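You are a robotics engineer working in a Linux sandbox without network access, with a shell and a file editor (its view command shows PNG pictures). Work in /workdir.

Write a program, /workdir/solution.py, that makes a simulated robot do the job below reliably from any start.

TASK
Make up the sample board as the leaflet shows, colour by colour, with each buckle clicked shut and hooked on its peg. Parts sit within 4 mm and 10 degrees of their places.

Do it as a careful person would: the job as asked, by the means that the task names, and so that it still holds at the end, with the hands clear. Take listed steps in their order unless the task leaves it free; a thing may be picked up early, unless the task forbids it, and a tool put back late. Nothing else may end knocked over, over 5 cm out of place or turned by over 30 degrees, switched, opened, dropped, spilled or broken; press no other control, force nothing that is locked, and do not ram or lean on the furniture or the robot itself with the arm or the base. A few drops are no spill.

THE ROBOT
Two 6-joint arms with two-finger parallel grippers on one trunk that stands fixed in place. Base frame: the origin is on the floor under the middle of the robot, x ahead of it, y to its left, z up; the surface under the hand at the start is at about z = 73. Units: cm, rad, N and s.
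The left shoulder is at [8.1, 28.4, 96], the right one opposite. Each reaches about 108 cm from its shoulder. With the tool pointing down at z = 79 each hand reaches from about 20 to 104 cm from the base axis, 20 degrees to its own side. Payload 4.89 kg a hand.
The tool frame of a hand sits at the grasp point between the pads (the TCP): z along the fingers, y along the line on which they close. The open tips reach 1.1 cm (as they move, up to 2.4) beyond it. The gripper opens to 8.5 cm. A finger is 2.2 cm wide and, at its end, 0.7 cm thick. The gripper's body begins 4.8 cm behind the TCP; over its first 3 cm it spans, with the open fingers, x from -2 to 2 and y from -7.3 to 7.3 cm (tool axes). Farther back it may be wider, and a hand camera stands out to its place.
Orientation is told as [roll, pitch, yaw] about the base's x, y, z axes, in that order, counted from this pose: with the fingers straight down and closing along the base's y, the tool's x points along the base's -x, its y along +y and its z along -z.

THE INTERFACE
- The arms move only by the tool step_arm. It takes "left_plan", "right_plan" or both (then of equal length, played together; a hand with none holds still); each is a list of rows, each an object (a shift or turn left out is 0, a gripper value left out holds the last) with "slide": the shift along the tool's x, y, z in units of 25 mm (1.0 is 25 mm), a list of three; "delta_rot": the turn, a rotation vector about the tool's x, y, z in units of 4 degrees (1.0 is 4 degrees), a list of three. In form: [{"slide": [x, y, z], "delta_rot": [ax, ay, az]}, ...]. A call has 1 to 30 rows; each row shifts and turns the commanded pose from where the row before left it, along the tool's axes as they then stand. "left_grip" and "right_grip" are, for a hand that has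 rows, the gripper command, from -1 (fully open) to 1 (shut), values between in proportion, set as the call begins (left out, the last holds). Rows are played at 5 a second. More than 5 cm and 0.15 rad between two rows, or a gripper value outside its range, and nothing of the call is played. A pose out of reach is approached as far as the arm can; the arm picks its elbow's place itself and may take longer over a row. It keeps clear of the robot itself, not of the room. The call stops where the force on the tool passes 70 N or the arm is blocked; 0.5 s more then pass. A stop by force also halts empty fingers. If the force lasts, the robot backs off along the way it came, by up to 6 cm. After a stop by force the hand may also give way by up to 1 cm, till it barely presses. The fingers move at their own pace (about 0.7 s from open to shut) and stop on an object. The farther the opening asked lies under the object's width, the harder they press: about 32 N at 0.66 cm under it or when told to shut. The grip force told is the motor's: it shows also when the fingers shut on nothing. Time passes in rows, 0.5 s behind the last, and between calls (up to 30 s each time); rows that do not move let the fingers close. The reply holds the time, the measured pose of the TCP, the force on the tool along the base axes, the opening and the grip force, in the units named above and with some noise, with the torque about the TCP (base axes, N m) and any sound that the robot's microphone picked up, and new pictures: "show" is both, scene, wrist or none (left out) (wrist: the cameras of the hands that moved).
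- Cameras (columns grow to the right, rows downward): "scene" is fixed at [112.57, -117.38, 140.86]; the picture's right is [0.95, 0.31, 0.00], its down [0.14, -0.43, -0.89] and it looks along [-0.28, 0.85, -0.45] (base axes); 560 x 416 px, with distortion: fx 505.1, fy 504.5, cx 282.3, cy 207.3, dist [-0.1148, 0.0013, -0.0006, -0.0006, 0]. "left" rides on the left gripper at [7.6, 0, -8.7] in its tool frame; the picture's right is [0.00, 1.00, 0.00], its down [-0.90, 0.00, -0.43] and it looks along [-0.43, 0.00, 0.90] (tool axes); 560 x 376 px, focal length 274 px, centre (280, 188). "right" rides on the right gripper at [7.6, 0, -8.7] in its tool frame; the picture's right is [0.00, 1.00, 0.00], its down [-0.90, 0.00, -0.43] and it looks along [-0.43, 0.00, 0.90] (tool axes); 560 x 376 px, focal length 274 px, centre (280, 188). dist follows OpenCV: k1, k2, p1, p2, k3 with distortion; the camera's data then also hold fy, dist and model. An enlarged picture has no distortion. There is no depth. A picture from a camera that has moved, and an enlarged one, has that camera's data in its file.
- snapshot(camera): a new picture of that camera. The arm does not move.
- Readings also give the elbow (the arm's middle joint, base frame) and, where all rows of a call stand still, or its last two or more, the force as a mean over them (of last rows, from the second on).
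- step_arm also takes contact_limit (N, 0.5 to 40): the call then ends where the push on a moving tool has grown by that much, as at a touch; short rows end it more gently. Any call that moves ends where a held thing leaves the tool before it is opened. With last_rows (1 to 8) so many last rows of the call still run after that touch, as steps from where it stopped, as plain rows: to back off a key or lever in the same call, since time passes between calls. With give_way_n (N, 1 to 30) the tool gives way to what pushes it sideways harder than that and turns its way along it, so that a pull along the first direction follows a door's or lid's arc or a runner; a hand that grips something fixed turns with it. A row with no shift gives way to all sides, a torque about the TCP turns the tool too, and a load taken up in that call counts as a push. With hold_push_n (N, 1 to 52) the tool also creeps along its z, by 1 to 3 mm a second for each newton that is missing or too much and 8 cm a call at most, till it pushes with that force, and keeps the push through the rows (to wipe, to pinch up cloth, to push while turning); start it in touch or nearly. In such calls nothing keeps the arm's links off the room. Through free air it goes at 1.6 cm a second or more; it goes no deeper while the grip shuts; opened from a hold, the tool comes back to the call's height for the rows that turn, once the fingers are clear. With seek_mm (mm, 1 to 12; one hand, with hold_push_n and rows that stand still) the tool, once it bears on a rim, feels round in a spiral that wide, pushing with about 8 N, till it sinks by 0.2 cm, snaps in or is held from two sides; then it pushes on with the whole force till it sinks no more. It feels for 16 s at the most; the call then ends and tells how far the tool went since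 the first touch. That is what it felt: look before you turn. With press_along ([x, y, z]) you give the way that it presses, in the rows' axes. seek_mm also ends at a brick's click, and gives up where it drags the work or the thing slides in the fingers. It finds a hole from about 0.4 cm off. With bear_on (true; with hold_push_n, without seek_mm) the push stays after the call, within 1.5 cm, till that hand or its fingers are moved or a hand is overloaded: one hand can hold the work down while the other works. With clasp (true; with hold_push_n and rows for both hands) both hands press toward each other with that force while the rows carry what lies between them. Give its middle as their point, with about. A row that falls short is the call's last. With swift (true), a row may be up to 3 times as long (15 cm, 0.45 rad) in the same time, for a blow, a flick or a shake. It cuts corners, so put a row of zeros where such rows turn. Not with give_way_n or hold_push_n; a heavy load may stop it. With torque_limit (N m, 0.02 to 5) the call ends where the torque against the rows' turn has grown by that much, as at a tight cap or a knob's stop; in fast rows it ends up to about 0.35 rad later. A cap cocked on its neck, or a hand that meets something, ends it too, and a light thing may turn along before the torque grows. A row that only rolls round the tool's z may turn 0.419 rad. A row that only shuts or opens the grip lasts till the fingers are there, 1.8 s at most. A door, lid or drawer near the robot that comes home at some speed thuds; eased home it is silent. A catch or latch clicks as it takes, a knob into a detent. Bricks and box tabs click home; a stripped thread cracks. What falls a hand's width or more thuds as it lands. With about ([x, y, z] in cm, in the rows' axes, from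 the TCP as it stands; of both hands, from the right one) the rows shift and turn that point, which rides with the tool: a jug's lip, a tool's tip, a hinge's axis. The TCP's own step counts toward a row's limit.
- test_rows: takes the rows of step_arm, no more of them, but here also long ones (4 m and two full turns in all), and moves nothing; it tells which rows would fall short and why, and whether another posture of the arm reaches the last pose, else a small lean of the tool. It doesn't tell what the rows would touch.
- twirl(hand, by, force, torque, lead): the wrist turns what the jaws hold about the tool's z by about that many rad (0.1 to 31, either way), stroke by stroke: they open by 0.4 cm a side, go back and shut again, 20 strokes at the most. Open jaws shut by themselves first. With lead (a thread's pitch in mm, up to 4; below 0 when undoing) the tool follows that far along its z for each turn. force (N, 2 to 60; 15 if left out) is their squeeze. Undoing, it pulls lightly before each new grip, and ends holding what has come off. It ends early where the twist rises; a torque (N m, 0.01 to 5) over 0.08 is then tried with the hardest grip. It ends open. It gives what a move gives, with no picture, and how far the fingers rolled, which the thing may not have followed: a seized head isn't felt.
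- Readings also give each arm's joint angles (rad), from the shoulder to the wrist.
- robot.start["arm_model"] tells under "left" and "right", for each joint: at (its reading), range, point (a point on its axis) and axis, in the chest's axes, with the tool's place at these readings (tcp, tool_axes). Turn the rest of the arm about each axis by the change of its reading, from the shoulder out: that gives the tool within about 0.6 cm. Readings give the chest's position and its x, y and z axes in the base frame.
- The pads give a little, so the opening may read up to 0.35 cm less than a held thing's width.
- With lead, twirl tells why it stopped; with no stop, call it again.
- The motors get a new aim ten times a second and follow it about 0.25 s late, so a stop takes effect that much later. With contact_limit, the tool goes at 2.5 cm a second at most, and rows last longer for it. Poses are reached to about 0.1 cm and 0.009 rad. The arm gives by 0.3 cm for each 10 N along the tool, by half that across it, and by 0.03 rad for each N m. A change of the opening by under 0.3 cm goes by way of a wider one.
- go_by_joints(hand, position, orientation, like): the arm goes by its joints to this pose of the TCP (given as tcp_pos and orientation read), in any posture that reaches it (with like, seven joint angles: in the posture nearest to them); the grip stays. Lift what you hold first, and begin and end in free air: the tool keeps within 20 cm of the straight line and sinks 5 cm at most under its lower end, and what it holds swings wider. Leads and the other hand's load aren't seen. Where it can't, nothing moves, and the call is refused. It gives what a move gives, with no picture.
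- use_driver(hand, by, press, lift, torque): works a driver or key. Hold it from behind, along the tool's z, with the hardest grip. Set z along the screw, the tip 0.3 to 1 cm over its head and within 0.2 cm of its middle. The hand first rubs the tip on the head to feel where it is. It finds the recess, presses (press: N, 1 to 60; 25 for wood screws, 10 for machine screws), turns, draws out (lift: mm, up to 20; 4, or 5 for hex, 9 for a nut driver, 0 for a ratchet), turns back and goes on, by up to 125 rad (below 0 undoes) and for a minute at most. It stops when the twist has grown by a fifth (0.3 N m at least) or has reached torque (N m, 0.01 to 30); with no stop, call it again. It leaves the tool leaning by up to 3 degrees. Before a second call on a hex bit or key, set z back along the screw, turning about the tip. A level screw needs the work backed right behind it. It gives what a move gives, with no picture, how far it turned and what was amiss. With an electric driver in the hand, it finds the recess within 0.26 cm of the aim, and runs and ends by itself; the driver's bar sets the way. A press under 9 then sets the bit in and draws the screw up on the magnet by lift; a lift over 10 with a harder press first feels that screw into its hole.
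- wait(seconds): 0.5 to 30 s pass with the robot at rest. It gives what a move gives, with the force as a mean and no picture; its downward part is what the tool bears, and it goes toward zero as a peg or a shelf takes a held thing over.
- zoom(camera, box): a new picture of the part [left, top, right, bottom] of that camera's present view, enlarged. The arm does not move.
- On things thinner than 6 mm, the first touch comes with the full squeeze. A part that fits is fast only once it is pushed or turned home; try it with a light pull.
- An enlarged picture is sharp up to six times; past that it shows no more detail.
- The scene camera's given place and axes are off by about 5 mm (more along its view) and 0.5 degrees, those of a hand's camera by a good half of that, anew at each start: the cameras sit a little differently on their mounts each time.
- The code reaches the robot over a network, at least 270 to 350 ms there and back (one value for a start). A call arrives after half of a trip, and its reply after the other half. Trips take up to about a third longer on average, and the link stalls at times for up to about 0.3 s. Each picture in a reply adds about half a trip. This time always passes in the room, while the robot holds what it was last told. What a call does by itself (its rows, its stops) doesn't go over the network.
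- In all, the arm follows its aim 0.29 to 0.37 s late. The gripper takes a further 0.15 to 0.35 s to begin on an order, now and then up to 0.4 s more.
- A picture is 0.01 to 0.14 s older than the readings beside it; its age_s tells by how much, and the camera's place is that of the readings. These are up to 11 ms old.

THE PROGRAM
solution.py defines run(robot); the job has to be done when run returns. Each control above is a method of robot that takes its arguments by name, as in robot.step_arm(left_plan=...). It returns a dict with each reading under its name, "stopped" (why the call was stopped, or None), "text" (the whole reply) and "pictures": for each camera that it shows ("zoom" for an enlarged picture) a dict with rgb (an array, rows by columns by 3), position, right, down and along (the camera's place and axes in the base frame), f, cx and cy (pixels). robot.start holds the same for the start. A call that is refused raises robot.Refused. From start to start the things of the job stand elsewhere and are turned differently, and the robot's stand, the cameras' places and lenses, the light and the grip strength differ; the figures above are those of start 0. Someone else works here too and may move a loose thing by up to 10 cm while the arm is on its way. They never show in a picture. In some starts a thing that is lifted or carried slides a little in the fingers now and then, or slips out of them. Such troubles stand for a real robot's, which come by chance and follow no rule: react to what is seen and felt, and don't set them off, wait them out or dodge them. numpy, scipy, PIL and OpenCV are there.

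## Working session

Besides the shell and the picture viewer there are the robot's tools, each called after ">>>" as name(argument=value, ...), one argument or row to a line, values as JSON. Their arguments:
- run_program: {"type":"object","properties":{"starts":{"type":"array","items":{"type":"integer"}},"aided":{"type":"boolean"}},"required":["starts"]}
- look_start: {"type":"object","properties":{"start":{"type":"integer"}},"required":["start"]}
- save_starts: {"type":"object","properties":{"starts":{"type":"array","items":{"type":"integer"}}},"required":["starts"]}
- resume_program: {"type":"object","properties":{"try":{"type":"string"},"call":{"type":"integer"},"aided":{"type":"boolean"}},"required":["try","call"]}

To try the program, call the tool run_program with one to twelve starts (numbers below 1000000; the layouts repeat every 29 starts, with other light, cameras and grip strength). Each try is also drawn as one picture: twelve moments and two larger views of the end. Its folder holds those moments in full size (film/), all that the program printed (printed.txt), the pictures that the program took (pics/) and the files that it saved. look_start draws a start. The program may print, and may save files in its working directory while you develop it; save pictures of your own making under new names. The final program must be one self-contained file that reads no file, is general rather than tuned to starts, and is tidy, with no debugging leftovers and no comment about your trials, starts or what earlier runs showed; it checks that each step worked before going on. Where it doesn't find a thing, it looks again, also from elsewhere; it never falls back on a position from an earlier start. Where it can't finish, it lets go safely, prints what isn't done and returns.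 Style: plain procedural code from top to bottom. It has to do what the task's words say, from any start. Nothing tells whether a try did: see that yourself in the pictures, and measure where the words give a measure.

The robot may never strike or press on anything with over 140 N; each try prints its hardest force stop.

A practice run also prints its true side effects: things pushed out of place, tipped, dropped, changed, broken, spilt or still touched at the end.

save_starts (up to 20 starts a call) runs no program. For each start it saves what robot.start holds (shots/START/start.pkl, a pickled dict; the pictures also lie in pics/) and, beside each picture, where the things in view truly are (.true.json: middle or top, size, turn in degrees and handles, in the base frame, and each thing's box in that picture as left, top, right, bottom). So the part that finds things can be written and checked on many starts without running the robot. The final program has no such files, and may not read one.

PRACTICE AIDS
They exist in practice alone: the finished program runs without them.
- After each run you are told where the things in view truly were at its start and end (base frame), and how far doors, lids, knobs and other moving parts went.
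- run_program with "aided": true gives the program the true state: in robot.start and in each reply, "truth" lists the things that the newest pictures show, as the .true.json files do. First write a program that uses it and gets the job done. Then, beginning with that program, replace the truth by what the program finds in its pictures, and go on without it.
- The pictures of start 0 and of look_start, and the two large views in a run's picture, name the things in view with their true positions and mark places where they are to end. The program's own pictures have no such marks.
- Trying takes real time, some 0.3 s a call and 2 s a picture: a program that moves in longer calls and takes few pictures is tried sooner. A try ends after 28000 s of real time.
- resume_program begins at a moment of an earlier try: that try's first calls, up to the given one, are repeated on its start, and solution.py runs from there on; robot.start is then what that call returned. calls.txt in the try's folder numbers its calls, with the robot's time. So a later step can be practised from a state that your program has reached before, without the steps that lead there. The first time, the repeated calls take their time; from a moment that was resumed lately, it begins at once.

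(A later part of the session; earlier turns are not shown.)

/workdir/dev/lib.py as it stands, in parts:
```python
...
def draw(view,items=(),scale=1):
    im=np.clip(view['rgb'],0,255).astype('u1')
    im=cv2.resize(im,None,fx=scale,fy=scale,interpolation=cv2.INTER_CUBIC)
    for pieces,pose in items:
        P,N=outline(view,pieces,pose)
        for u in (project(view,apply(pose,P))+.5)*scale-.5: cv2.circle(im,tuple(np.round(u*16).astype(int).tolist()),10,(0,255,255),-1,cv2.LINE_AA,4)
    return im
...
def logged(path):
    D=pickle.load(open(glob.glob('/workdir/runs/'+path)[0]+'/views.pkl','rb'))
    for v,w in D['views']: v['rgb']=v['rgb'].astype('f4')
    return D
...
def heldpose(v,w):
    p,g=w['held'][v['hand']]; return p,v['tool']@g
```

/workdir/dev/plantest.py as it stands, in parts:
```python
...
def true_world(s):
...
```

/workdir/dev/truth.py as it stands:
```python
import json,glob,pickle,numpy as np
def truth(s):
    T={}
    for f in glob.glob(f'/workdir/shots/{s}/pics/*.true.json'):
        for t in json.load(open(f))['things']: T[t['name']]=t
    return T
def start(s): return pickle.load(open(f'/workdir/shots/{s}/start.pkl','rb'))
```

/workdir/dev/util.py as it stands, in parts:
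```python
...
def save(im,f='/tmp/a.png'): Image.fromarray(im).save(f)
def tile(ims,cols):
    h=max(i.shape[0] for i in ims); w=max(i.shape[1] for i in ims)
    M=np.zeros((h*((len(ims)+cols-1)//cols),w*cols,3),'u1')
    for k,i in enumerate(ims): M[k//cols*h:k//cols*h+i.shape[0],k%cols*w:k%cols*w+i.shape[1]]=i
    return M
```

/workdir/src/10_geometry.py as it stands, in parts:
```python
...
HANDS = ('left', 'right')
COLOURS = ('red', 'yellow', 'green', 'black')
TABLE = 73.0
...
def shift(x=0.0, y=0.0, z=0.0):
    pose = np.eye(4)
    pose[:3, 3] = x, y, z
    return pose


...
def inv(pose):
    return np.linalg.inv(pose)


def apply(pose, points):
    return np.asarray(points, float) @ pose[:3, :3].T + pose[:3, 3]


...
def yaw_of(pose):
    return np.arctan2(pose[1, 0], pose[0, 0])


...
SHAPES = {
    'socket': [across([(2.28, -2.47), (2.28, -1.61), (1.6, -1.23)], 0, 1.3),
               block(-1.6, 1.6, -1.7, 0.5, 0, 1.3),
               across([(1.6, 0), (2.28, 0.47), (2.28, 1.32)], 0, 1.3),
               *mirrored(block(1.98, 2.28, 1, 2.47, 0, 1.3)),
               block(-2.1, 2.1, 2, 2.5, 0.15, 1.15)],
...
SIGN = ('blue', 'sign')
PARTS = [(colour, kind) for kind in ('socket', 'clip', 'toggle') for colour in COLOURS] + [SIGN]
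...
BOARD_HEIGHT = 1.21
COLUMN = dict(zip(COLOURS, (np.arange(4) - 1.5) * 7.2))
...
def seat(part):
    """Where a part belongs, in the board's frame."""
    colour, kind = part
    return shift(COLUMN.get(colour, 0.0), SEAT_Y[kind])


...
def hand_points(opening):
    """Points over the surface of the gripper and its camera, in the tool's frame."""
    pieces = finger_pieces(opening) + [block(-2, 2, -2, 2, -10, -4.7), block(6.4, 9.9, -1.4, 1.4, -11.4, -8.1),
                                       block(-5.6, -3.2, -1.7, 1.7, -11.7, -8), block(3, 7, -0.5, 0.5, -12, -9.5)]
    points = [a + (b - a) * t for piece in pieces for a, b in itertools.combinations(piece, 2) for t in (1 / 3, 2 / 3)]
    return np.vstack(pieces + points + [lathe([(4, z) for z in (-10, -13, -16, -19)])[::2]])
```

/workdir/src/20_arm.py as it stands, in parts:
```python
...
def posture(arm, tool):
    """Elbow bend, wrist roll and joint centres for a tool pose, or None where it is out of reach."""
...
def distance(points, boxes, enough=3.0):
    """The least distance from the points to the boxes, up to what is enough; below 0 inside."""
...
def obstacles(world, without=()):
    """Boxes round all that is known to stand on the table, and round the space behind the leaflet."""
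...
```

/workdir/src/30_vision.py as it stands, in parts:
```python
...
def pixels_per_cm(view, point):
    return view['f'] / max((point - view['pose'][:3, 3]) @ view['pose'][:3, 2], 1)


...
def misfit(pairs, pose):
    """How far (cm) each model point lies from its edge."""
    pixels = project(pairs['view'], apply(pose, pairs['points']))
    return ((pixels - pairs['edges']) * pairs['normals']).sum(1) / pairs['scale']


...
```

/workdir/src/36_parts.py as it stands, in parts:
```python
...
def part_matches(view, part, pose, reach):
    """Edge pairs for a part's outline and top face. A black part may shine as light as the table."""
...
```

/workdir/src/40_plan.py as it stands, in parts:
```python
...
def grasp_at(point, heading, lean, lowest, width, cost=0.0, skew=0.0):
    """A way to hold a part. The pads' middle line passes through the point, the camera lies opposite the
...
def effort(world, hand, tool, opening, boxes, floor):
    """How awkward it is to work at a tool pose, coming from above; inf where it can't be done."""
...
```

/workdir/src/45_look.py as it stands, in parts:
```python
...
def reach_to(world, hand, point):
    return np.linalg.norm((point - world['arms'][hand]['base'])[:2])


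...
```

View /workdir/start0/pics/000_scene.png

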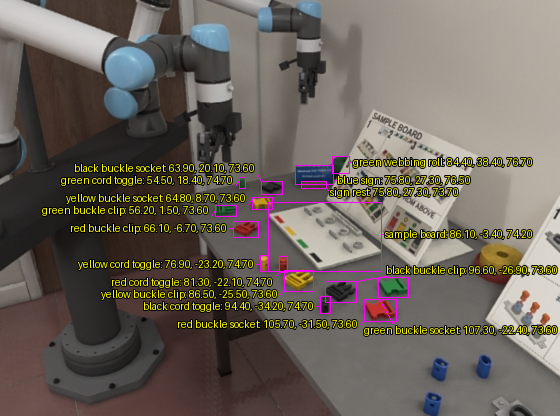

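```bash
cd /workdir && ls runs/002_start1 runs/002_start1/pics | head -40; grep -v "settle" runs/015_start0/log.txt | tail -75 | cut -c1-170
```

```text
runs/002_start1:
pics

runs/002_start1/pics:
000_left.json
000_left.png
000_right.json
000_right.png
000_scene.json
000_scene.png
 626.8 c319 v57  part black clip [0.86] moved [0.1  0.05] err [-0.    0.07  0.05] yaw 0 tilt 90/0
 643.9 c328 v58  board [0.95] [0.   0.12] 0.08
 645.6 c330 v59  grip 0.85 0.82 slid [0.08 0.02 0.05] [-0.  -0.1  0.1] err [ 0.03  0.02 -0.  ] yaw -0 tilt 90/0
 660.5 c339 v59   ! stopped in row 10 (right hand): touch [array([-0.1,  0. ,  0. ])]
 680.6 c349 v59   !  heard: snap [array([-3. , -2.8,  0.2])]
 682.4 c349 v59  fit_in True [0.01 0.35 0.14] [-3.  -2.8  0.2]
 688.9 c354 v60  board [0.76] [0.05 0.16] 0.69
 688.9 c354 v60  part black clip [0.78] moved [ 0.   -0.01] err [ 0.09  0.03 -0.04] yaw -0 tilt 90/0
 688.9 c354 v60 SEATED black clip [-0.06  0.05] -0.6
 703.8 c360 v62 confirm red toggle [0.95, 0.96] err [ 0.03  0.03 -0.  ] yaw 1 tilt 0/0
 726.8 c370 v65 confirm yellow toggle [0.98, 0.96, 0.99] err [ 0.06  0.02 -0.  ] yaw 4 tilt 0/0
 733.7 c373 v66 confirm green toggle [0.9] err [ 0.08  0.03 -0.  ] yaw -2 tilt 0/0
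 733.7 c373 v66 PLAN ('red toggle', 'right', 'cost 0.6 lean 10', False) 2.3s
 747.7 c378 v67  part red toggle [0.98] moved [ 0.   -0.03] err [ 0.03  0.01 -0.  ] yaw 1 tilt 0/0
 771.5 c387 v68  board [0.9] [-0.04 -0.01] -0.0
 773.2 c389 v69 TROUBLE check_grip the red toggle is not seen in the fingers
 784.5 c393 v70  grip 0.62 0.65 slid [0.02 0.   0.01] [-0. -0. -0.] err [-0.01 -0.07  0.02] yaw -0 tilt 0/0
 784.5 c394 v70   ! stopped in row 13 (right hand): touch [array([0.1, 0.3, 0.8])]
 806.1 c403 v72 confirm red toggle [0.99, 0.99] err [-0.01  0.08 -0.  ] yaw 0 tilt 0/0
 806.1 c403 v72 PLAN ('red toggle', 'left', 'cost 0.4 lean 0', False) 2.4s
 827.8 c410 v73  part red toggle [0.97] moved [ 0.06 -0.01] err [ 0.05  0.07 -0.  ] yaw 0 tilt 0/0
 845.6 c419 v74  board [0.88] [-0.03 -0.08] -0.14
 847.3 c421 v75  grip 0.68 0.68 slid [ 0.01 -0.    0.01] [ 0. -0. -0.] err [-0.    0.01  0.01] yaw -1 tilt 1/0
 857.4 c427 v75   ! stopped in row 12 (left hand): touch [array([ 0.1, -0.4,  0.4])]
 861.0 c427 v75  fit_in True [-0.05 -0.02  0.  ] [ 0.1 -0.4  0.4]
 867.4 c432 v76  board [0.84] [0.02 0.01] 0.11
 867.4 c432 v76  part red toggle [0.73] moved [-0.01 -0.06] err [-0.04 -0.02  0.01] yaw 0 tilt 0/0
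 867.4 c432 v76 SEATED red toggle [-0.01 -0.05] -0.2
 867.4 c432 v76 PLAN ('yellow toggle', 'right', 'cost 0.7 lean 10', False) 1.8s
 886.2 c438 v77  part yellow toggle [0.93] moved [-0.06  0.02] err [ 0.    0.04 -0.  ] yaw 4 tilt 0/0
 906.2 c448 v78  board [0.77] [-0.04 -0.04] -0.07
 907.9 c450 v79  grip 0.57 0.75 slid [-0.13  0.01  0.39] [-0.   6.7 -0. ] err [ 0.27  0.29 -0.3 ] yaw 4 tilt 0/6
 913.5 c453 v79   ! stopped in row 9 (right hand): touch [array([1.3, 1.5, 1.2])]
 916.1 c453 v79  fit_in False [-0.    0.13  0.5 ] [1.3 1.5 1.2]
 921.0 c457 v80  board [0.76] [0.03 0.02] 0.04
 922.8 c459 v81  grip 0.65 0.68 slid [-0.  0.  0.] [-0. -0. -0.] err [ 0.32  0.33 -0.28] yaw 4 tilt 7/0
 929.7 c463 v81   ! stopped in row 9 (right hand): touch [array([0.6, 1. , 0.1])]
 932.3 c463 v81  fit_in False [-0.    0.02  0.62] [0.6 1.  0.1]
 937.2 c467 v82  board [0.74] [-0.03 -0.  ] -0.06
 939.0 c469 v83  grip 0.72 0.72 slid [-0.  0.  0.] [-0. -0. -0.] err [ 0.33  0.34 -0.32] yaw 4 tilt 7/0
 949.0 c475 v83   ! stopped in row 9 (right hand): touch [array([0.7, 1.4, 0.3])]
 951.6 c475 v83  fit_in False [0.01 0.17 0.46] [0.7 1.4 0.3]
 956.8 c479 v84  board [0.75] [ 0.03 -0.01] 0.04
 958.5 c481 v85  grip 0.7 0.68 slid [-0.  0.  0.] [-0. -0. -0.] err [ 0.25  0.29 -0.25] yaw 5 tilt 7/0
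 965.5 c485 v85   ! stopped in row 9 (right hand): touch [array([1.8, 0.4, 0.7])]
 968.1 c485 v85  fit_in False [-0.04  0.07  0.59] [1.8 0.4 0.7]
 973.0 c489 v86  board [0.74] [0.02 0.05] 0.01
 974.8 c491 v87  grip 0.7 0.7 slid [-0.  0.  0.] [-0. -0. -0.] err [ 0.34  0.26 -0.24] yaw 5 tilt 6/0
 981.7 c495 v87   ! stopped in row 9 (right hand): touch [array([1. , 0. , 0.1])]
 984.2 c495 v87  fit_in False [-0.05  0.08  0.5 ] [1.  0.  0.1]
 989.2 c499 v88  board [0.78] [-0.04 -0.02] -0.02
 990.9 c501 v89  grip 0.7 0.68 slid [0. 0. 0.] [-0. -0. -0.] err [ 0.3   0.34 -0.28] yaw 5 tilt 6/0
1004.2 c509 v89   ! stopped in row 9 (right hand): touch [array([0.7, 0.4, 0.2])]
1006.9 c509 v89  fit_in False [-0.01  0.16  0.46] [0.7 0.4 0.2]
1009.2 c510 v89 TROUBLE seat_part the yellow toggle does not go into its place as it is held
1013.8 c513 v90  grip 0.65 0.7 slid [0.01 0.   0.01] [-0. -0. -0.] err [ 0.01  0.44 -0.33] yaw 5 tilt 6/0
1035.6 c523 v92 confirm yellow toggle [1.0, 0.99] err [-0.02  0.07 -0.  ] yaw -0 tilt 0/0
1035.6 c523 v92 PLAN ('yellow toggle', 'right', 'cost 0.6 lean 10', False) 2.3s
1045.4 c528 v93  part yellow toggle [0.98] moved [ 0.01 -0.08] err [-0.02 -0.01 -0.  ] yaw -0 tilt 0/0
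1061.3 c536 v94  board [0.77] [ 0.   -0.04] -0.02
1063.0 c538 v95  grip 0.65 0.7 slid [-0.02  0.   -0.01] [-0. -0.  0.] err [-0.03 -0.04  0.04] yaw -1 tilt 1/0
1076.2 c546 v95   ! stopped in row 11 (right hand): touch [array([0.4, 0.3, 0.3])]
1079.2 c546 v95  fit_in True [0.   0.07 0.01] [0.4 0.3 0.3]
1085.7 c551 v96  board [0.7] [0.   0.03] -0.04
1085.7 c551 v96  part yellow toggle [0.82] moved [0.04 0.01] err [0.01 0.03 0.01] yaw -0 tilt 0/0
1085.7 c551 v96 SEATED yellow toggle [0.02 0.08] -0.2
1085.7 c551 v96 PLAN ('green toggle', 'right', 'cost 0.9 lean 20', False) 1.3s
1096.9 c556 v97  part green toggle [0.91] moved [-0.02  0.01] err [ 0.06  0.04 -0.  ] yaw -2 tilt 0/0
1112.9 c563 v98  board [0.8] [0.03 0.02] 0.08
1114.7 c565 v99  grip 0.68 0.8 slid [-0.08  0.    0.09] [-0.  -1.2  0. ] err [ 0.04 -0.03  0.03] yaw -2 tilt 1/1
1129.5 c574 v99   ! stopped in row 12 (right hand): touch [array([-0.1,  0. ,  1.4])]
1132.7 c574 v99  fit_in True [-0.02  0.1  -0.06] [-0.1  0.   1.4]
1139.2 c579 v100  board [0.7] [-0.01  0.04] -0.05
1139.2 c579 v100 TROUBLE check_part the green toggle is not where it should be
1148.3 c581 v100 END
```

View /workdir/runs/015_start0/film.png

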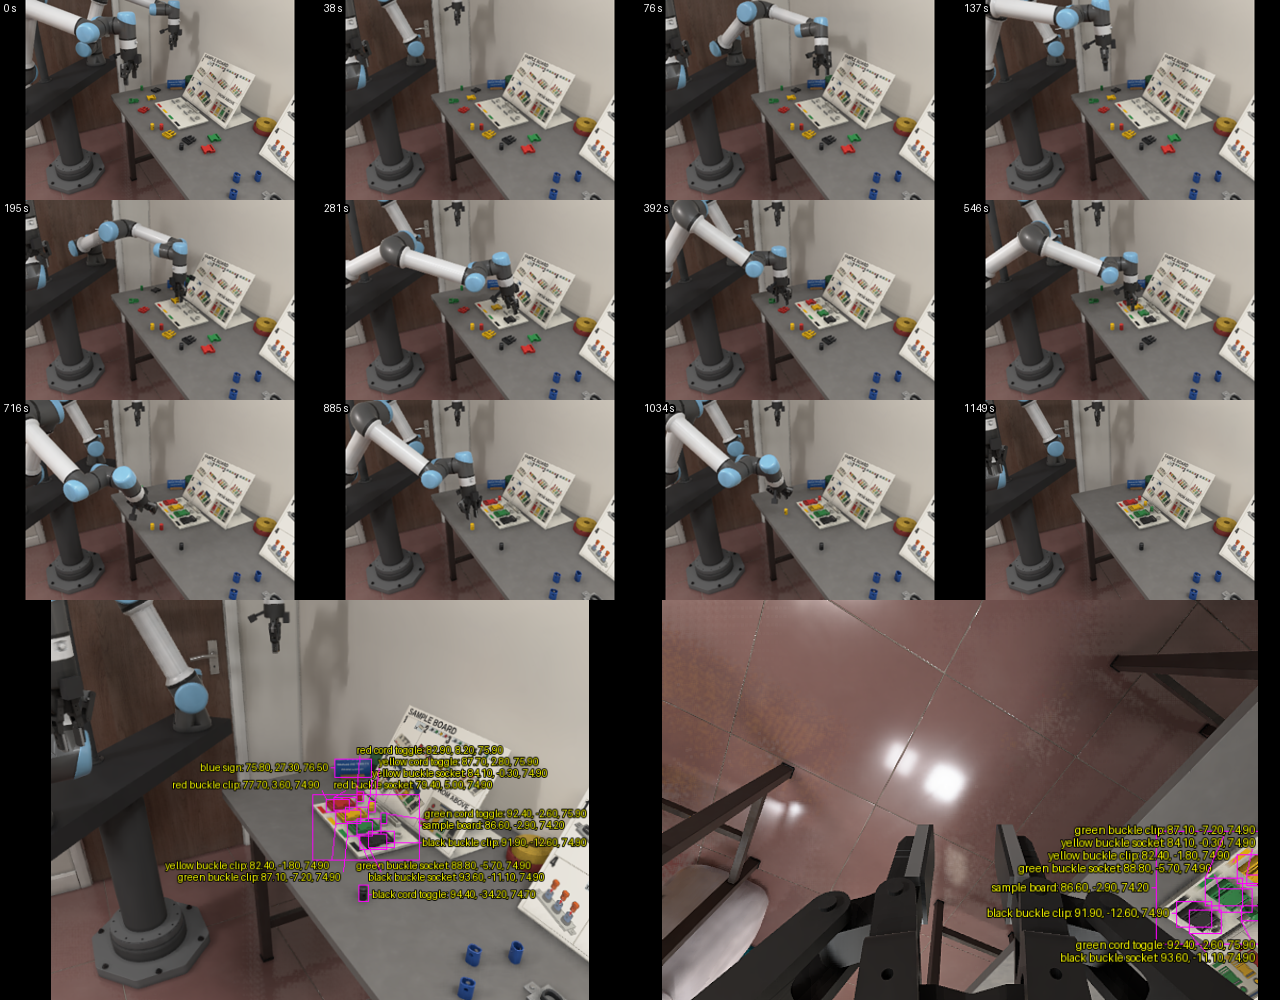

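```bash
cd /workdir && cat dev/util.py | head -40; cat > /tmp/t.py <<'E'
import sys; sys.path.insert(0,'/workdir/dev')
from lib import *
D=logged('015_start0')
ims=[]
for i in (69,70,75,79,95,99):
    v,w=D['views'][i]; p,P=heldpose(v,w)
    print(i,v['f'],v['rgb'].shape,pixels_per_cm(v,P[:3,3]))
    im=draw(v,[(SHAPES[p[1]],P)],1)
    im[v['hidden']>0]=im[v['hidden']>0]*0.6+np.array([0,0,80])
    ims.append(im)
save(tile(ims,3))
E
OMP_NUM_THREADS=1 python3 /tmp/t.py
```

```text
import numpy as np, cv2, json, pickle, glob
from PIL import Image
from scipy.spatial.transform import Rotation as Rot
np.set_printoptions(precision=3,suppress=True,linewidth=200)
def load(f):
    f=f.replace('.png','')
    p={k:(np.array(v) if isinstance(v,list) else v) for k,v in json.load(open(f+'.json')).items()}
    p['rgb']=np.array(Image.open(f+'.png').convert('RGB')); return p
def proj(pic,P):
    d=np.asarray(P,float)-pic['position']; z=d@pic['along']
    x=(d@pic['right'])/z; y=(d@pic['down'])/z
    if 'dist' in pic:
        k=pic['dist']; r=x*x+y*y; s=1+k[0]*r+k[1]*r*r; x,y=x*s,y*s
    return np.stack([pic['cx']+pic['f']*x,pic['cy']+pic.get('fy',pic['f'])*y],-1)
def ortho(pic,c,yaw,z,hx,hy,ppc,grid=1):
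    xs=np.arange(-hx*ppc,hx*ppc+1)/ppc; ys=-np.arange(-hy*ppc,hy*ppc+1)/ppc
    X,Y=np.meshgrid(xs,ys); a=np.radians(yaw)
    P=np.stack([c[0]+X*np.cos(a)-Y*np.sin(a),c[1]+X*np.sin(a)+Y*np.cos(a),z+0*X],-1)
    uv=(proj(pic,P)-.5).astype('f4')
    im=cv2.remap(pic['rgb'],uv[...,0],uv[...,1],cv2.INTER_CUBIC)
    if grid:
        o=im.copy()
        for x in np.arange(-int(hx/grid),int(hx/grid)+1)*grid:
            u=int(round((x+hx)*ppc)); cv2.line(o,(u,0),(u,im.shape[0]),(0,255,255),1); cv2.putText(im,'%g'%x,(u+1,10),0,.35,(0,0,255))
        for y in np.arange(-int(hy/grid),int(hy/grid)+1)*grid:
            v=int(round((hy-y)*ppc)); cv2.line(o,(0,v),(im.shape[1],v),(0,255,255),1); cv2.putText(im,'%g'%y,(0,v-1),0,.35,(0,0,255))
        im=cv2.addWeighted(im,.75,o,.25,0)
    return im
def save(im,f='/tmp/a.png'): Image.fromarray(im).save(f)
def tile(ims,cols):
    h=max(i.shape[0] for i in ims); w=max(i.shape[1] for i in ims)
    M=np.zeros((h*((len(ims)+cols-1)//cols),w*cols,3),'u1')
    for k,i in enumerate(ims): M[k//cols*h:k//cols*h+i.shape[0],k%cols*w:k%cols*w+i.shape[1]]=i
    return M
69 864.1 (376, 560, 3) 57.48018572688081
70 864.1 (376, 560, 3) 57.480185726880826
75 900.9 (376, 560, 3) 60.11927582771559
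79 864.1 (376, 560, 3) 58.775474912116664
95 864.1 (376, 560, 3) 58.8710546237712
99 754.5 (376, 560, 3) 52.240505673572045
```

View /tmp/a.png

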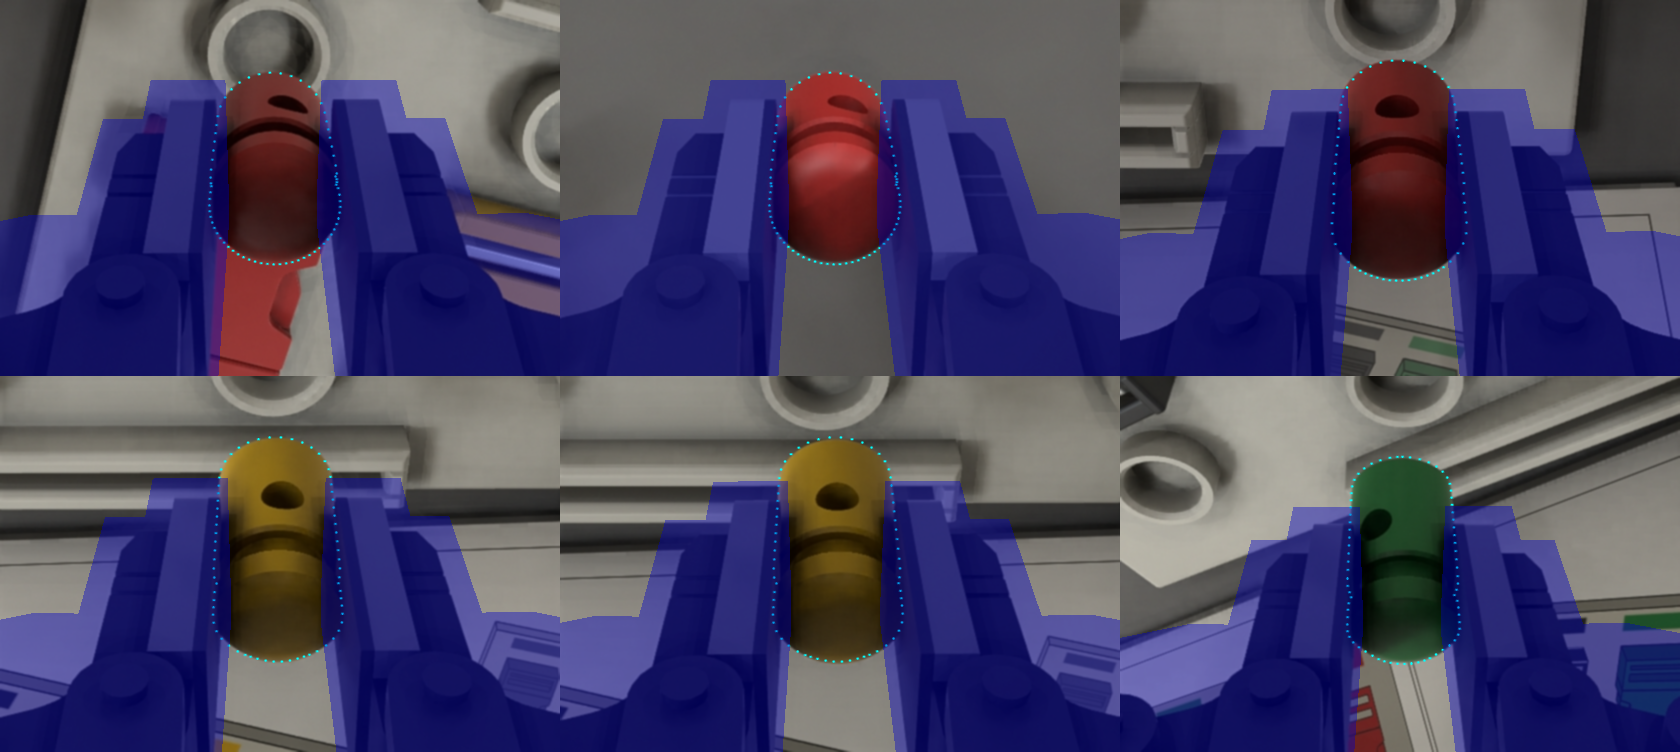

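```bash
cd /workdir && cat > /tmp/t.py <<'E'
import sys; sys.path.insert(0,'/workdir/dev')
from plantest import *
for s in range(29):
    w=true_world(s); out=[]
    for p in PARTS[:8]: w['parts'][p]=w['board']@seat(p)
    for c in COLOURS:
        F=w['board']@shift(COLUMN[c],-1.53); boxes=obstacles(w,((c,'socket'),(c,'clip'),'slab'))
        best=(np.inf,)
        for h in HANDS:
          for hd in (0,np.pi):
            for lean in np.radians(np.arange(-60,61,5)):
                way=grasp_at((0,0,1.1),hd,lean,1.02,8.5)
                cost=effort(w,h,F@way['tool'],8.5,boxes,TABLE+BOARD_HEIGHT)+way['cost']
                if cost<best[0]: best=(cost,h[0],round(np.degrees(lean)))
        out.append('%s'%(best[1:],) if best[0]<np.inf else 'NONE')
    print(s,w['board'][:2,3],round(np.degrees(yaw_of(w['board']))),[round(reach_to(w,h,w['board'][:3,3])) for h in HANDS],*out,'sign',[round(reach_to(w,h,w['parts'][SIGN][:3,3])) for h in HANDS])
E
OMP_NUM_THREADS=1 python3 /tmp/t.py
```

```text
0 [86.1 -3.4] -47 [92, 89] ('r', -60) ('r', -60) ('r', 0) ('r', 15) sign [71, 98]
1 [ 78.3 -13.7] -34 [91, 78] ('r', -60) ('l', 0) ('r', 0) ('r', 0) sign [64, 86]
2 [ 76.7 -13.2] -36 [90, 76] ('r', -60) ('l', 0) ('r', 0) ('r', 0) sign [72, 89]
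3 [74.5 48.5] 7 [69, 114] ('l', 0) ('l', 0) ('l', 0) ('l', 0) sign [40, 108]
4 [ 83.3 -15.5] -37 [96, 82] ('r', -60) ('r', -60) ('r', 0) ('r', 0) sign [69, 87]
5 [ 82.2 -19.1] -44 [98, 80] ('r', -60) ('r', -60) ('r', 0) ('r', 0) sign [67, 88]
6 [74.7 45.5] -3 [69, 111] ('l', 0) ('l', 0) ('l', 0) ('l', 0) sign [35, 102]
7 [ 79.4 -15.5] -46 [93, 78] ('r', -60) ('r', -60) ('r', 0) ('r', 0) sign [64, 87]
8 [84.6 -9.9] -50 [94, 85] ('r', -60) ('r', -60) ('r', 0) ('r', 0) sign [68, 88]
9 [ 87.3 -11.7] -38 [97, 87] ('r', -60) ('r', -60) ('r', 0) ('r', 10) sign [74, 91]
10 [87.9 -7.5] 141 [96, 89] ('r', -55) ('r', -15) ('r', -60) ('r', -60) sign [74, 96]
11 [85. -5.] -46 [92, 87] ('r', -60) ('r', -60) ('r', 0) ('r', 5) sign [74, 99]
12 [ 83.8 -14.9] -41 [96, 82] ('r', -60) ('r', -60) ('r', 0) ('r', 0) sign [66, 87]
13 [71.4 52.4] 1 [66, 115] ('l', 0) ('l', 0) ('l', 0) ('l', 0) sign [43, 113]
14 [ 88.9 -11.5] -47 [99, 88] ('r', -60) ('r', -60) ('r', 0) ('r', 15) sign [71, 93]
15 [ 80.3 -10.6] -60 [91, 81] ('r', -60) ('r', -60) ('r', 0) ('r', 0) sign [61, 88]
16 [80.  -9.9] 140 [90, 81] ('r', 0) ('r', 0) ('r', -60) ('l', 0) sign [58, 81]
17 [ 87.  -13.2] -129 [98, 86] ('r', -15) ('r', 0) ('r', -60) ('r', -60) sign [67, 97]
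18 [84.5 -4.4] -43 [91, 87] ('r', -60) ('r', -60) ('r', 0) ('r', 5) sign [66, 96]
19 [ 87.7 -12.4] -86 [98, 87] ('l', -60) ('l', -60) ('r', -60) ('r', -60) sign [91, 105]
20 [87.2 -6.4] -54 [95, 89] ('r', -60) ('r', -60) ('r', 0) ('r', 10) sign [69, 97]
21 [75.1 53.4] 11 [70, 118] ('l', 0) ('l', 0) ('l', 0) ('l', 0) sign [42, 113]
22 [83.9 -8.7] -44 [93, 85] ('r', -60) ('r', -60) ('r', 0) ('r', 0) sign [65, 94]
23 [ 88.7 -12.4] -47 [99, 88] ('r', -60) ('r', -60) ('r', 0) ('r', 10) sign [67, 84]
24 [80.7 -7.8] -42 [90, 82] ('r', -60) ('r', -60) ('r', 0) ('r', 0) sign [66, 95]
25 [ 76.4 -12.9] -49 [89, 76] ('l', 0) ('l', 0) ('r', 0) ('r', 0) sign [67, 89]
26 [82.5 -8.7] -37 [92, 83] ('r', -60) ('r', -60) ('r', 0) ('r', 0) sign [63, 89]
27 [ 84.  -10.3] -43 [94, 84] ('r', -60) ('r', -60) ('r', 0) ('r', 0) sign [74, 101]
28 [ 79.3 -13.2] 143 [92, 79] ('r', 0) ('r', 0) ('r', -60) ('r', -60) sign [69, 92]
```

```bash
cd /workdir && ls dev/*.pkl; grep PLAN runs/015_start0/log.txt | cut -c1-100; cat > /tmp/t.py <<'E'
import sys; sys.path.insert(0,'/workdir/dev')
from plantest import *
for s in (0,1,19,17):
    w=true_world(s); out=[]
    print(s,'leaflet in board',(inv(w['board'])@w['leaflet'])[:3,3],np.degrees(yaw_of(inv(w['board'])@w['leaflet'])))
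    for p in PARTS[:8]: w['parts'][p]=w['board']@seat(p)
    for c in ('red',):
        F=w['board']@shift(COLUMN[c],-1.53); boxes=obstacles(w,((c,'socket'),(c,'clip'),'slab'))
        for h in HANDS:
          for hd in (0,np.pi):
            for lean in np.radians((-40,-20,0,20,40)):
                T=F@grasp_at((0,0,1.1),hd,lean,1.02,8.5)['tool']; st=posture(w['arms'][h],T)
                if st is None: continue
                P=apply(T,hand_points(8.5)); b=hand_points(8.5)[:,2]<-4
                print(h,round(hd),round(np.degrees(lean)),'bend %.2f roll %.2f'%(st['bend'],st['roll']),'tips %.2f body %.2f joints %.2f'%(distance(P[~b],boxes),distance(P[b],boxes,9),distance(st['joints'],boxes,20)))
E
OMP_NUM_THREADS=1 python3 /tmp/t.py
```

```text
 166.5 c72 v21 PLAN ('yellow socket', 'left', 'cost 0.0 lean 0', False) 0.2s
 214.3 c98 v25 PLAN ('black socket', 'right', 'cost 0.3 lean 15', False) 0.2s
 277.1 c127 v29 PLAN ('red socket', 'right', 'cost 1.0 lean 30', False) 0.1s
 321.8 c151 v33 PLAN ('green socket', 'right', 'cost 1.0 lean 35', False) 0.1s
 384.6 c187 v39 PLAN ('red clip', 'right', 'cost 0.5 lean 0', False) 0.5s
 500.5 c252 v48 PLAN ('yellow clip', 'right', 'cost 0.5 lean 0', False) 0.4s
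 554.7 c281 v52 PLAN ('green clip', 'right', 'cost 0.6 lean 0', False) 0.2s
 616.0 c314 v56 PLAN ('black clip', 'right', 'cost 0.7 lean 5', False) 0.1s
 733.7 c373 v66 PLAN ('red toggle', 'right', 'cost 0.6 lean 10', False) 2.3s
 806.1 c403 v72 PLAN ('red toggle', 'left', 'cost 0.4 lean 0', False) 2.4s
 867.4 c432 v76 PLAN ('yellow toggle', 'right', 'cost 0.7 lean 10', False) 1.8s
1035.6 c523 v92 PLAN ('yellow toggle', 'right', 'cost 0.6 lean 10', False) 2.3s
1085.7 c551 v96 PLAN ('green toggle', 'right', 'cost 0.9 lean 20', False) 1.3s
0 leaflet in board [-0.523 14.991 -1.21 ] 2.000000000000006
left 0 -20 bend 0.47 roll 0.42 tips 0.17 body 4.89 joints 20.00
left 0 0 bend 1.07 roll 0.49 tips 0.17 body 5.39 joints 20.00
left 0 20 bend 1.41 roll 0.52 tips 0.17 body 5.16 joints 17.43
left 0 40 bend 1.62 roll 0.50 tips 0.17 body 5.13 joints 13.54
left 3 -40 bend 1.62 roll -2.65 tips 0.17 body 5.13 joints 13.54
left 3 -20 bend 1.41 roll -2.62 tips 0.17 body 5.16 joints 17.43
left 3 0 bend 1.07 roll -2.65 tips 0.17 body 5.39 joints 20.00
left 3 20 bend 0.47 roll -2.72 tips 0.17 body 4.89 joints 20.00
right 0 -40 bend 0.49 roll 0.93 tips 0.17 body 3.58 joints 19.83
right 0 -20 bend 0.74 roll 1.11 tips 0.17 body 4.89 joints 20.00
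right 0 0 bend 0.88 roll 1.23 tips 0.17 body 5.39 joints 20.00
right 0 20 bend 0.95 roll 1.31 tips 0.17 body 5.16 joints 20.00
right 0 40 bend 0.96 roll 1.38 tips 0.17 body 5.13 joints 18.82
right 3 -40 bend 0.96 roll -1.76 tips 0.17 body 5.13 joints 18.82
right 3 -20 bend 0.95 roll -1.83 tips 0.17 body 5.16 joints 20.00
right 3 0 bend 0.88 roll -1.91 tips 0.17 body 5.39 joints 20.00
right 3 20 bend 0.74 roll -2.03 tips 0.17 body 4.89 joints 20.00
right 3 40 bend 0.49 roll -2.21 tips 0.17 body 1.13 joints 19.83
1 leaflet in board [ 3.556 18.295 -1.21 ] -10.999999999999993
left 0 -20 bend 0.49 roll 0.06 tips 0.17 body 4.89 joints 20.00
left 0 0 bend 1.10 roll 0.08 tips 0.17 body 5.39 joints 20.00
left 0 20 bend 1.45 roll 0.08 tips 0.17 body 5.16 joints 17.67
left 0 40 bend 1.66 roll 0.07 tips 0.17 body 4.20 joints 11.44
left 3 -40 bend 1.66 roll -3.07 tips 0.17 body 4.20 joints 11.44
left 3 -20 bend 1.45 roll -3.06 tips 0.17 body 5.16 joints 17.67
left 3 0 bend 1.10 roll -3.07 tips 0.17 body 5.39 joints 20.00
left 3 20 bend 0.49 roll -3.08 tips 0.17 body 4.89 joints 20.00
right 0 -40 bend 1.06 roll 0.60 tips 0.17 body 3.58 joints 19.83
right 0 -20 bend 1.32 roll 0.77 tips 0.17 body 4.89 joints 20.00
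right 0 0 bend 1.51 roll 0.89 tips 0.17 body 5.39 joints 20.00
right 0 20 bend 1.64 roll 0.97 tips 0.17 body 5.16 joints 20.00
right 0 40 bend 1.70 roll 0.99 tips 0.17 body 4.20 joints 15.64
right 3 -40 bend 1.70 roll -2.15 tips 0.17 body 4.20 joints 15.64
right 3 -20 bend 1.64 roll -2.18 tips 0.17 body 5.16 joints 20.00
right 3 0 bend 1.51 roll -2.25 tips 0.17 body 5.39 joints 20.00
right 3 20 bend 1.32 roll -2.37 tips 0.17 body 4.89 joints 20.00
right 3 40 bend 1.06 roll -2.54 tips 0.17 body 1.13 joints 19.83
19 leaflet in board [ 1.046 14.963 -1.21 ] -3.999999999999993
left 0 0 bend 0.43 roll 1.15 tips 0.17 body 5.39 joints 20.00
left 0 20 bend 0.80 roll 1.22 tips 0.17 body 5.16 joints 20.00
left 0 40 bend 0.99 roll 1.26 tips 0.17 body 4.76 joints 16.68
left 3 -40 bend 0.99 roll -1.88 tips 0.17 body 5.13 joints 16.68
left 3 -20 bend 0.80 roll -1.92 tips 0.17 body 5.16 joints 20.00
left 3 0 bend 0.43 roll -2.00 tips 0.17 body 5.39 joints 20.00
right 0 -40 bend 0.94 roll 1.64 tips 0.17 body 3.58 joints 18.75
right 0 -20 bend 0.82 roll 1.73 tips 0.17 body 4.89 joints 20.00
right 0 0 bend 0.59 roll 1.82 tips 0.17 body 5.39 joints 20.00
right 3 0 bend 0.59 roll -1.32 tips 0.17 body 5.39 joints 20.00
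right 3 20 bend 0.82 roll -1.41 tips 0.17 body 4.89 joints 20.00
right 3 40 bend 0.94 roll -1.50 tips 0.17 body 1.13 joints 18.75
17 leaflet in board [-16.918   1.778  -1.21 ] 84.0
right 0 -40 bend 1.05 roll 2.53 tips 0.17 body 3.58 joints 14.69
right 0 -20 bend 0.73 roll 2.50 tips 0.17 body 4.89 joints 20.00
right 3 20 bend 0.73 roll -0.65 tips 0.17 body 4.89 joints 20.00
right 3 40 bend 1.05 roll -0.61 tips 0.17 body 1.13 joints 14.69ls: cannot access 'dev/*.pkl': No such file or directory
```

```bash
cd /workdir && grep settle runs/015_start0/log.txt | cut -c18-200 | head -24; cat > /tmp/t.py <<'E'
import sys; sys.path.insert(0,'/workdir/dev')
from lib import *
D=logged('015_start0')
for i in (69,70,75,79,95,99):
    v,w=D['views'][i]; p,P=heldpose(v,w)
    pr=part_matches(v,p,P,0.25)[0]
    m=misfit(pr,P); z=pr['points'][:,2]
    print(i,len(m),pr['unseen'],'bottom',np.round(m[z<1]*100).astype(int),'top',np.round(m[z>2.5]*100).astype(int),pr['found'].mean())
E
OMP_NUM_THREADS=1 python3 /tmp/t.py
```

```text
settle 0.1 [ 0.06 -0.09  0.03] [ 0.03  0.   -0.1 ] [-0.07 -0.04  0.06] [0.02 0.01 0.01]
settle 0.05 [0.06 0.07 0.04] [-0.02 -0.04 -0.04] [-0.02 -0.03 -0.04]
 settle 0.1 [0.06 0.04 0.13] [-0.06  0.11 -0.07] [-0.   -0.07  0.04]
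 settle 0.1 [0.14 0.09 0.14] [-0.06  0.03 -0.1 ] [ 0.03 -0.03  0.  ]
 settle 0.05 [-0.19 -0.01  0.07] [-0.06 -0.07 -0.04] [ 0.03 -0.04 -0.05] [ 0.01  0.05 -0.02] [0.02 0.07 0.07] [ 0.02 -0.02 -0.04]
 settle 0.05 [-0.11  0.02  0.06] [ 0.03 -0.07 -0.06] [-0.02  0.02 -0.04] [ 0.11  0.07 -0.06] [ 0.04 -0.06 -0.04] [ 0.03 -0.07  0.03] [-0.    0.04  0.04]
 settle 0.05 [-0.13  0.12 -0.1 ] [ 0.04 -0.05  0.  ] [-0.    0.05  0.  ] [-0.    0.05  0.  ] [-0.    0.05  0.  ] [ 0.04 -0.02  0.01]
 settle 0.05 [ 0.05 -0.08 -0.01] [0.02 0.02 0.07] [-0.07 -0.02 -0.03] [ 0.03  0.03 -0.03]
 settle 0.05 [ 0.1   0.01 -0.1 ] [ 0.01 -0.04 -0.02] [-0.03  0.06 -0.02] [-0.01 -0.05 -0.02] [-0.02  0.04 -0.03]
 settle 0.05 [-0.03 -0.28 -0.06] [-0.    0.06  0.05] [ 0.01 -0.03 -0.08] [-0.01  0.06  0.03] [-0.01  0.06 -0.  ] [ 0.03 -0.02 -0.  ]
 settle 0.05 [ 0.01 -0.06 -0.1 ] [ 0.02 -0.   -0.07] [ 0.02  0.01 -0.08] [ 0.01  0.01 -0.07] [0.01 0.02 0.01]
 settle 0.05 [0.09 0.15 0.06] [0.03 0.02 0.05] [-0.09 -0.01 -0.05] [ 0.03  0.05 -0.08] [ 0.07 -0.06  0.03] [-0.08  0.02  0.04] [-0.04 -0.09 -0.09]
 settle 0.05 [-0.01  0.13 -0.1 ] [ 0.04  0.07 -0.03] [-0.03 -0.08 -0.02] [0.04 0.06 0.07] [-0.08  0.03 -0.04] [ 0.06 -0.05  0.06] [-0.05  0.02 -0.06]
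 settle 0.05 [-0.01 -0.26  0.06] [ 0.02  0.08 -0.02] [ 0.04 -0.02 -0.03] [ 0.04 -0.02 -0.02]
 settle 0.1 [ 0.03 -0.23 -0.  ] [0.06 0.12 0.02] [-0.04 -0.03  0.01]
 settle 0.05 [-0.11  0.03  0.  ] [ 0.03 -0.05  0.  ] [ 0.03 -0.05  0.  ] [-0.02  0.06 -0.02] [ 0.01 -0.03  0.02]
 settle 0.05 [-0.04  0.07 -0.1 ] [0.1  0.02 0.  ] [ 0.   -0.02  0.01]
 settle 0.05 [-0.04  0.15 -0.05] [-0.1  -0.06 -0.03] [ 0.02 -0.01 -0.02]
 settle 0.05 [ 0.07 -0.1  -0.03] [-0.06  0.07  0.05] [-0.03 -0.05  0.04] [-0.03 -0.05  0.03] [ 0.02  0.08 -0.04] [-0.03 -0.05 -0.05] [-0.04  0.05  0.03]
 settle 0.05 [0.06 0.04 0.17] [ 0.09  0.04 -0.04] [ 0.01 -0.09  0.  ] [-0.03 -0.02  0.07] [ 0.08  0.02 -0.05] [-0.03 -0.01 -0.06] [-0.03 -0.02 -0.06]
 settle 0.05 [ 0.04 -0.05  0.08] [-0.01  0.05 -0.  ] [-0.01  0.05 -0.  ] [ 0.04 -0.04  0.01] [ 0.04 -0.04  0.01] [-0.05  0.03 -0.  ] [-0.04 -0.1  -0.  ]
69 27 46 bottom [-1 -1 -1 -1 -1 -1 -2 -2 -1 -1] top [ -6 -14 -21 -18 -17 -16  11   5   5  11   4   4   4   4   4   3   1] 0.6666666666666666
70 27 46 bottom [-1 -1 -1 -1 -1 -1 -1 -1 -1 -1] top [3 3 3 3 4 3 4 4 4 4 4 4 4 4 3 3 3] 1.0
75 28 38 bottom [-3 -2 -2 -2 -1 -1 -1  0  0  0  1  1] top [3 3 4 4 3 3 3 3 3 3 3 3 3 2 2 2] 1.0
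79 27 43 bottom [ 2  2  2  2  2  1  1  1  1  1  0  0 -1 -1 -3] top [ 0 -1 -1 -1 -1  0  0  0  0  1  2  2] 1.0
95 28 41 bottom [1 2 2 3 3 3 4 4 4 0 3 2 2 2 1 0] top [-2 -3 -4 -4 -3 -3 -3 -3 -3 -2 -1  0] 1.0
99 33 42 bottom [ 1  1  2  2  3  3  3  3  3  3  3  3  2  2  2 -4  2  0  0  0 -2] top [-2  0  1  2  4  3  3  4  4  2  0  0] 1.0
```

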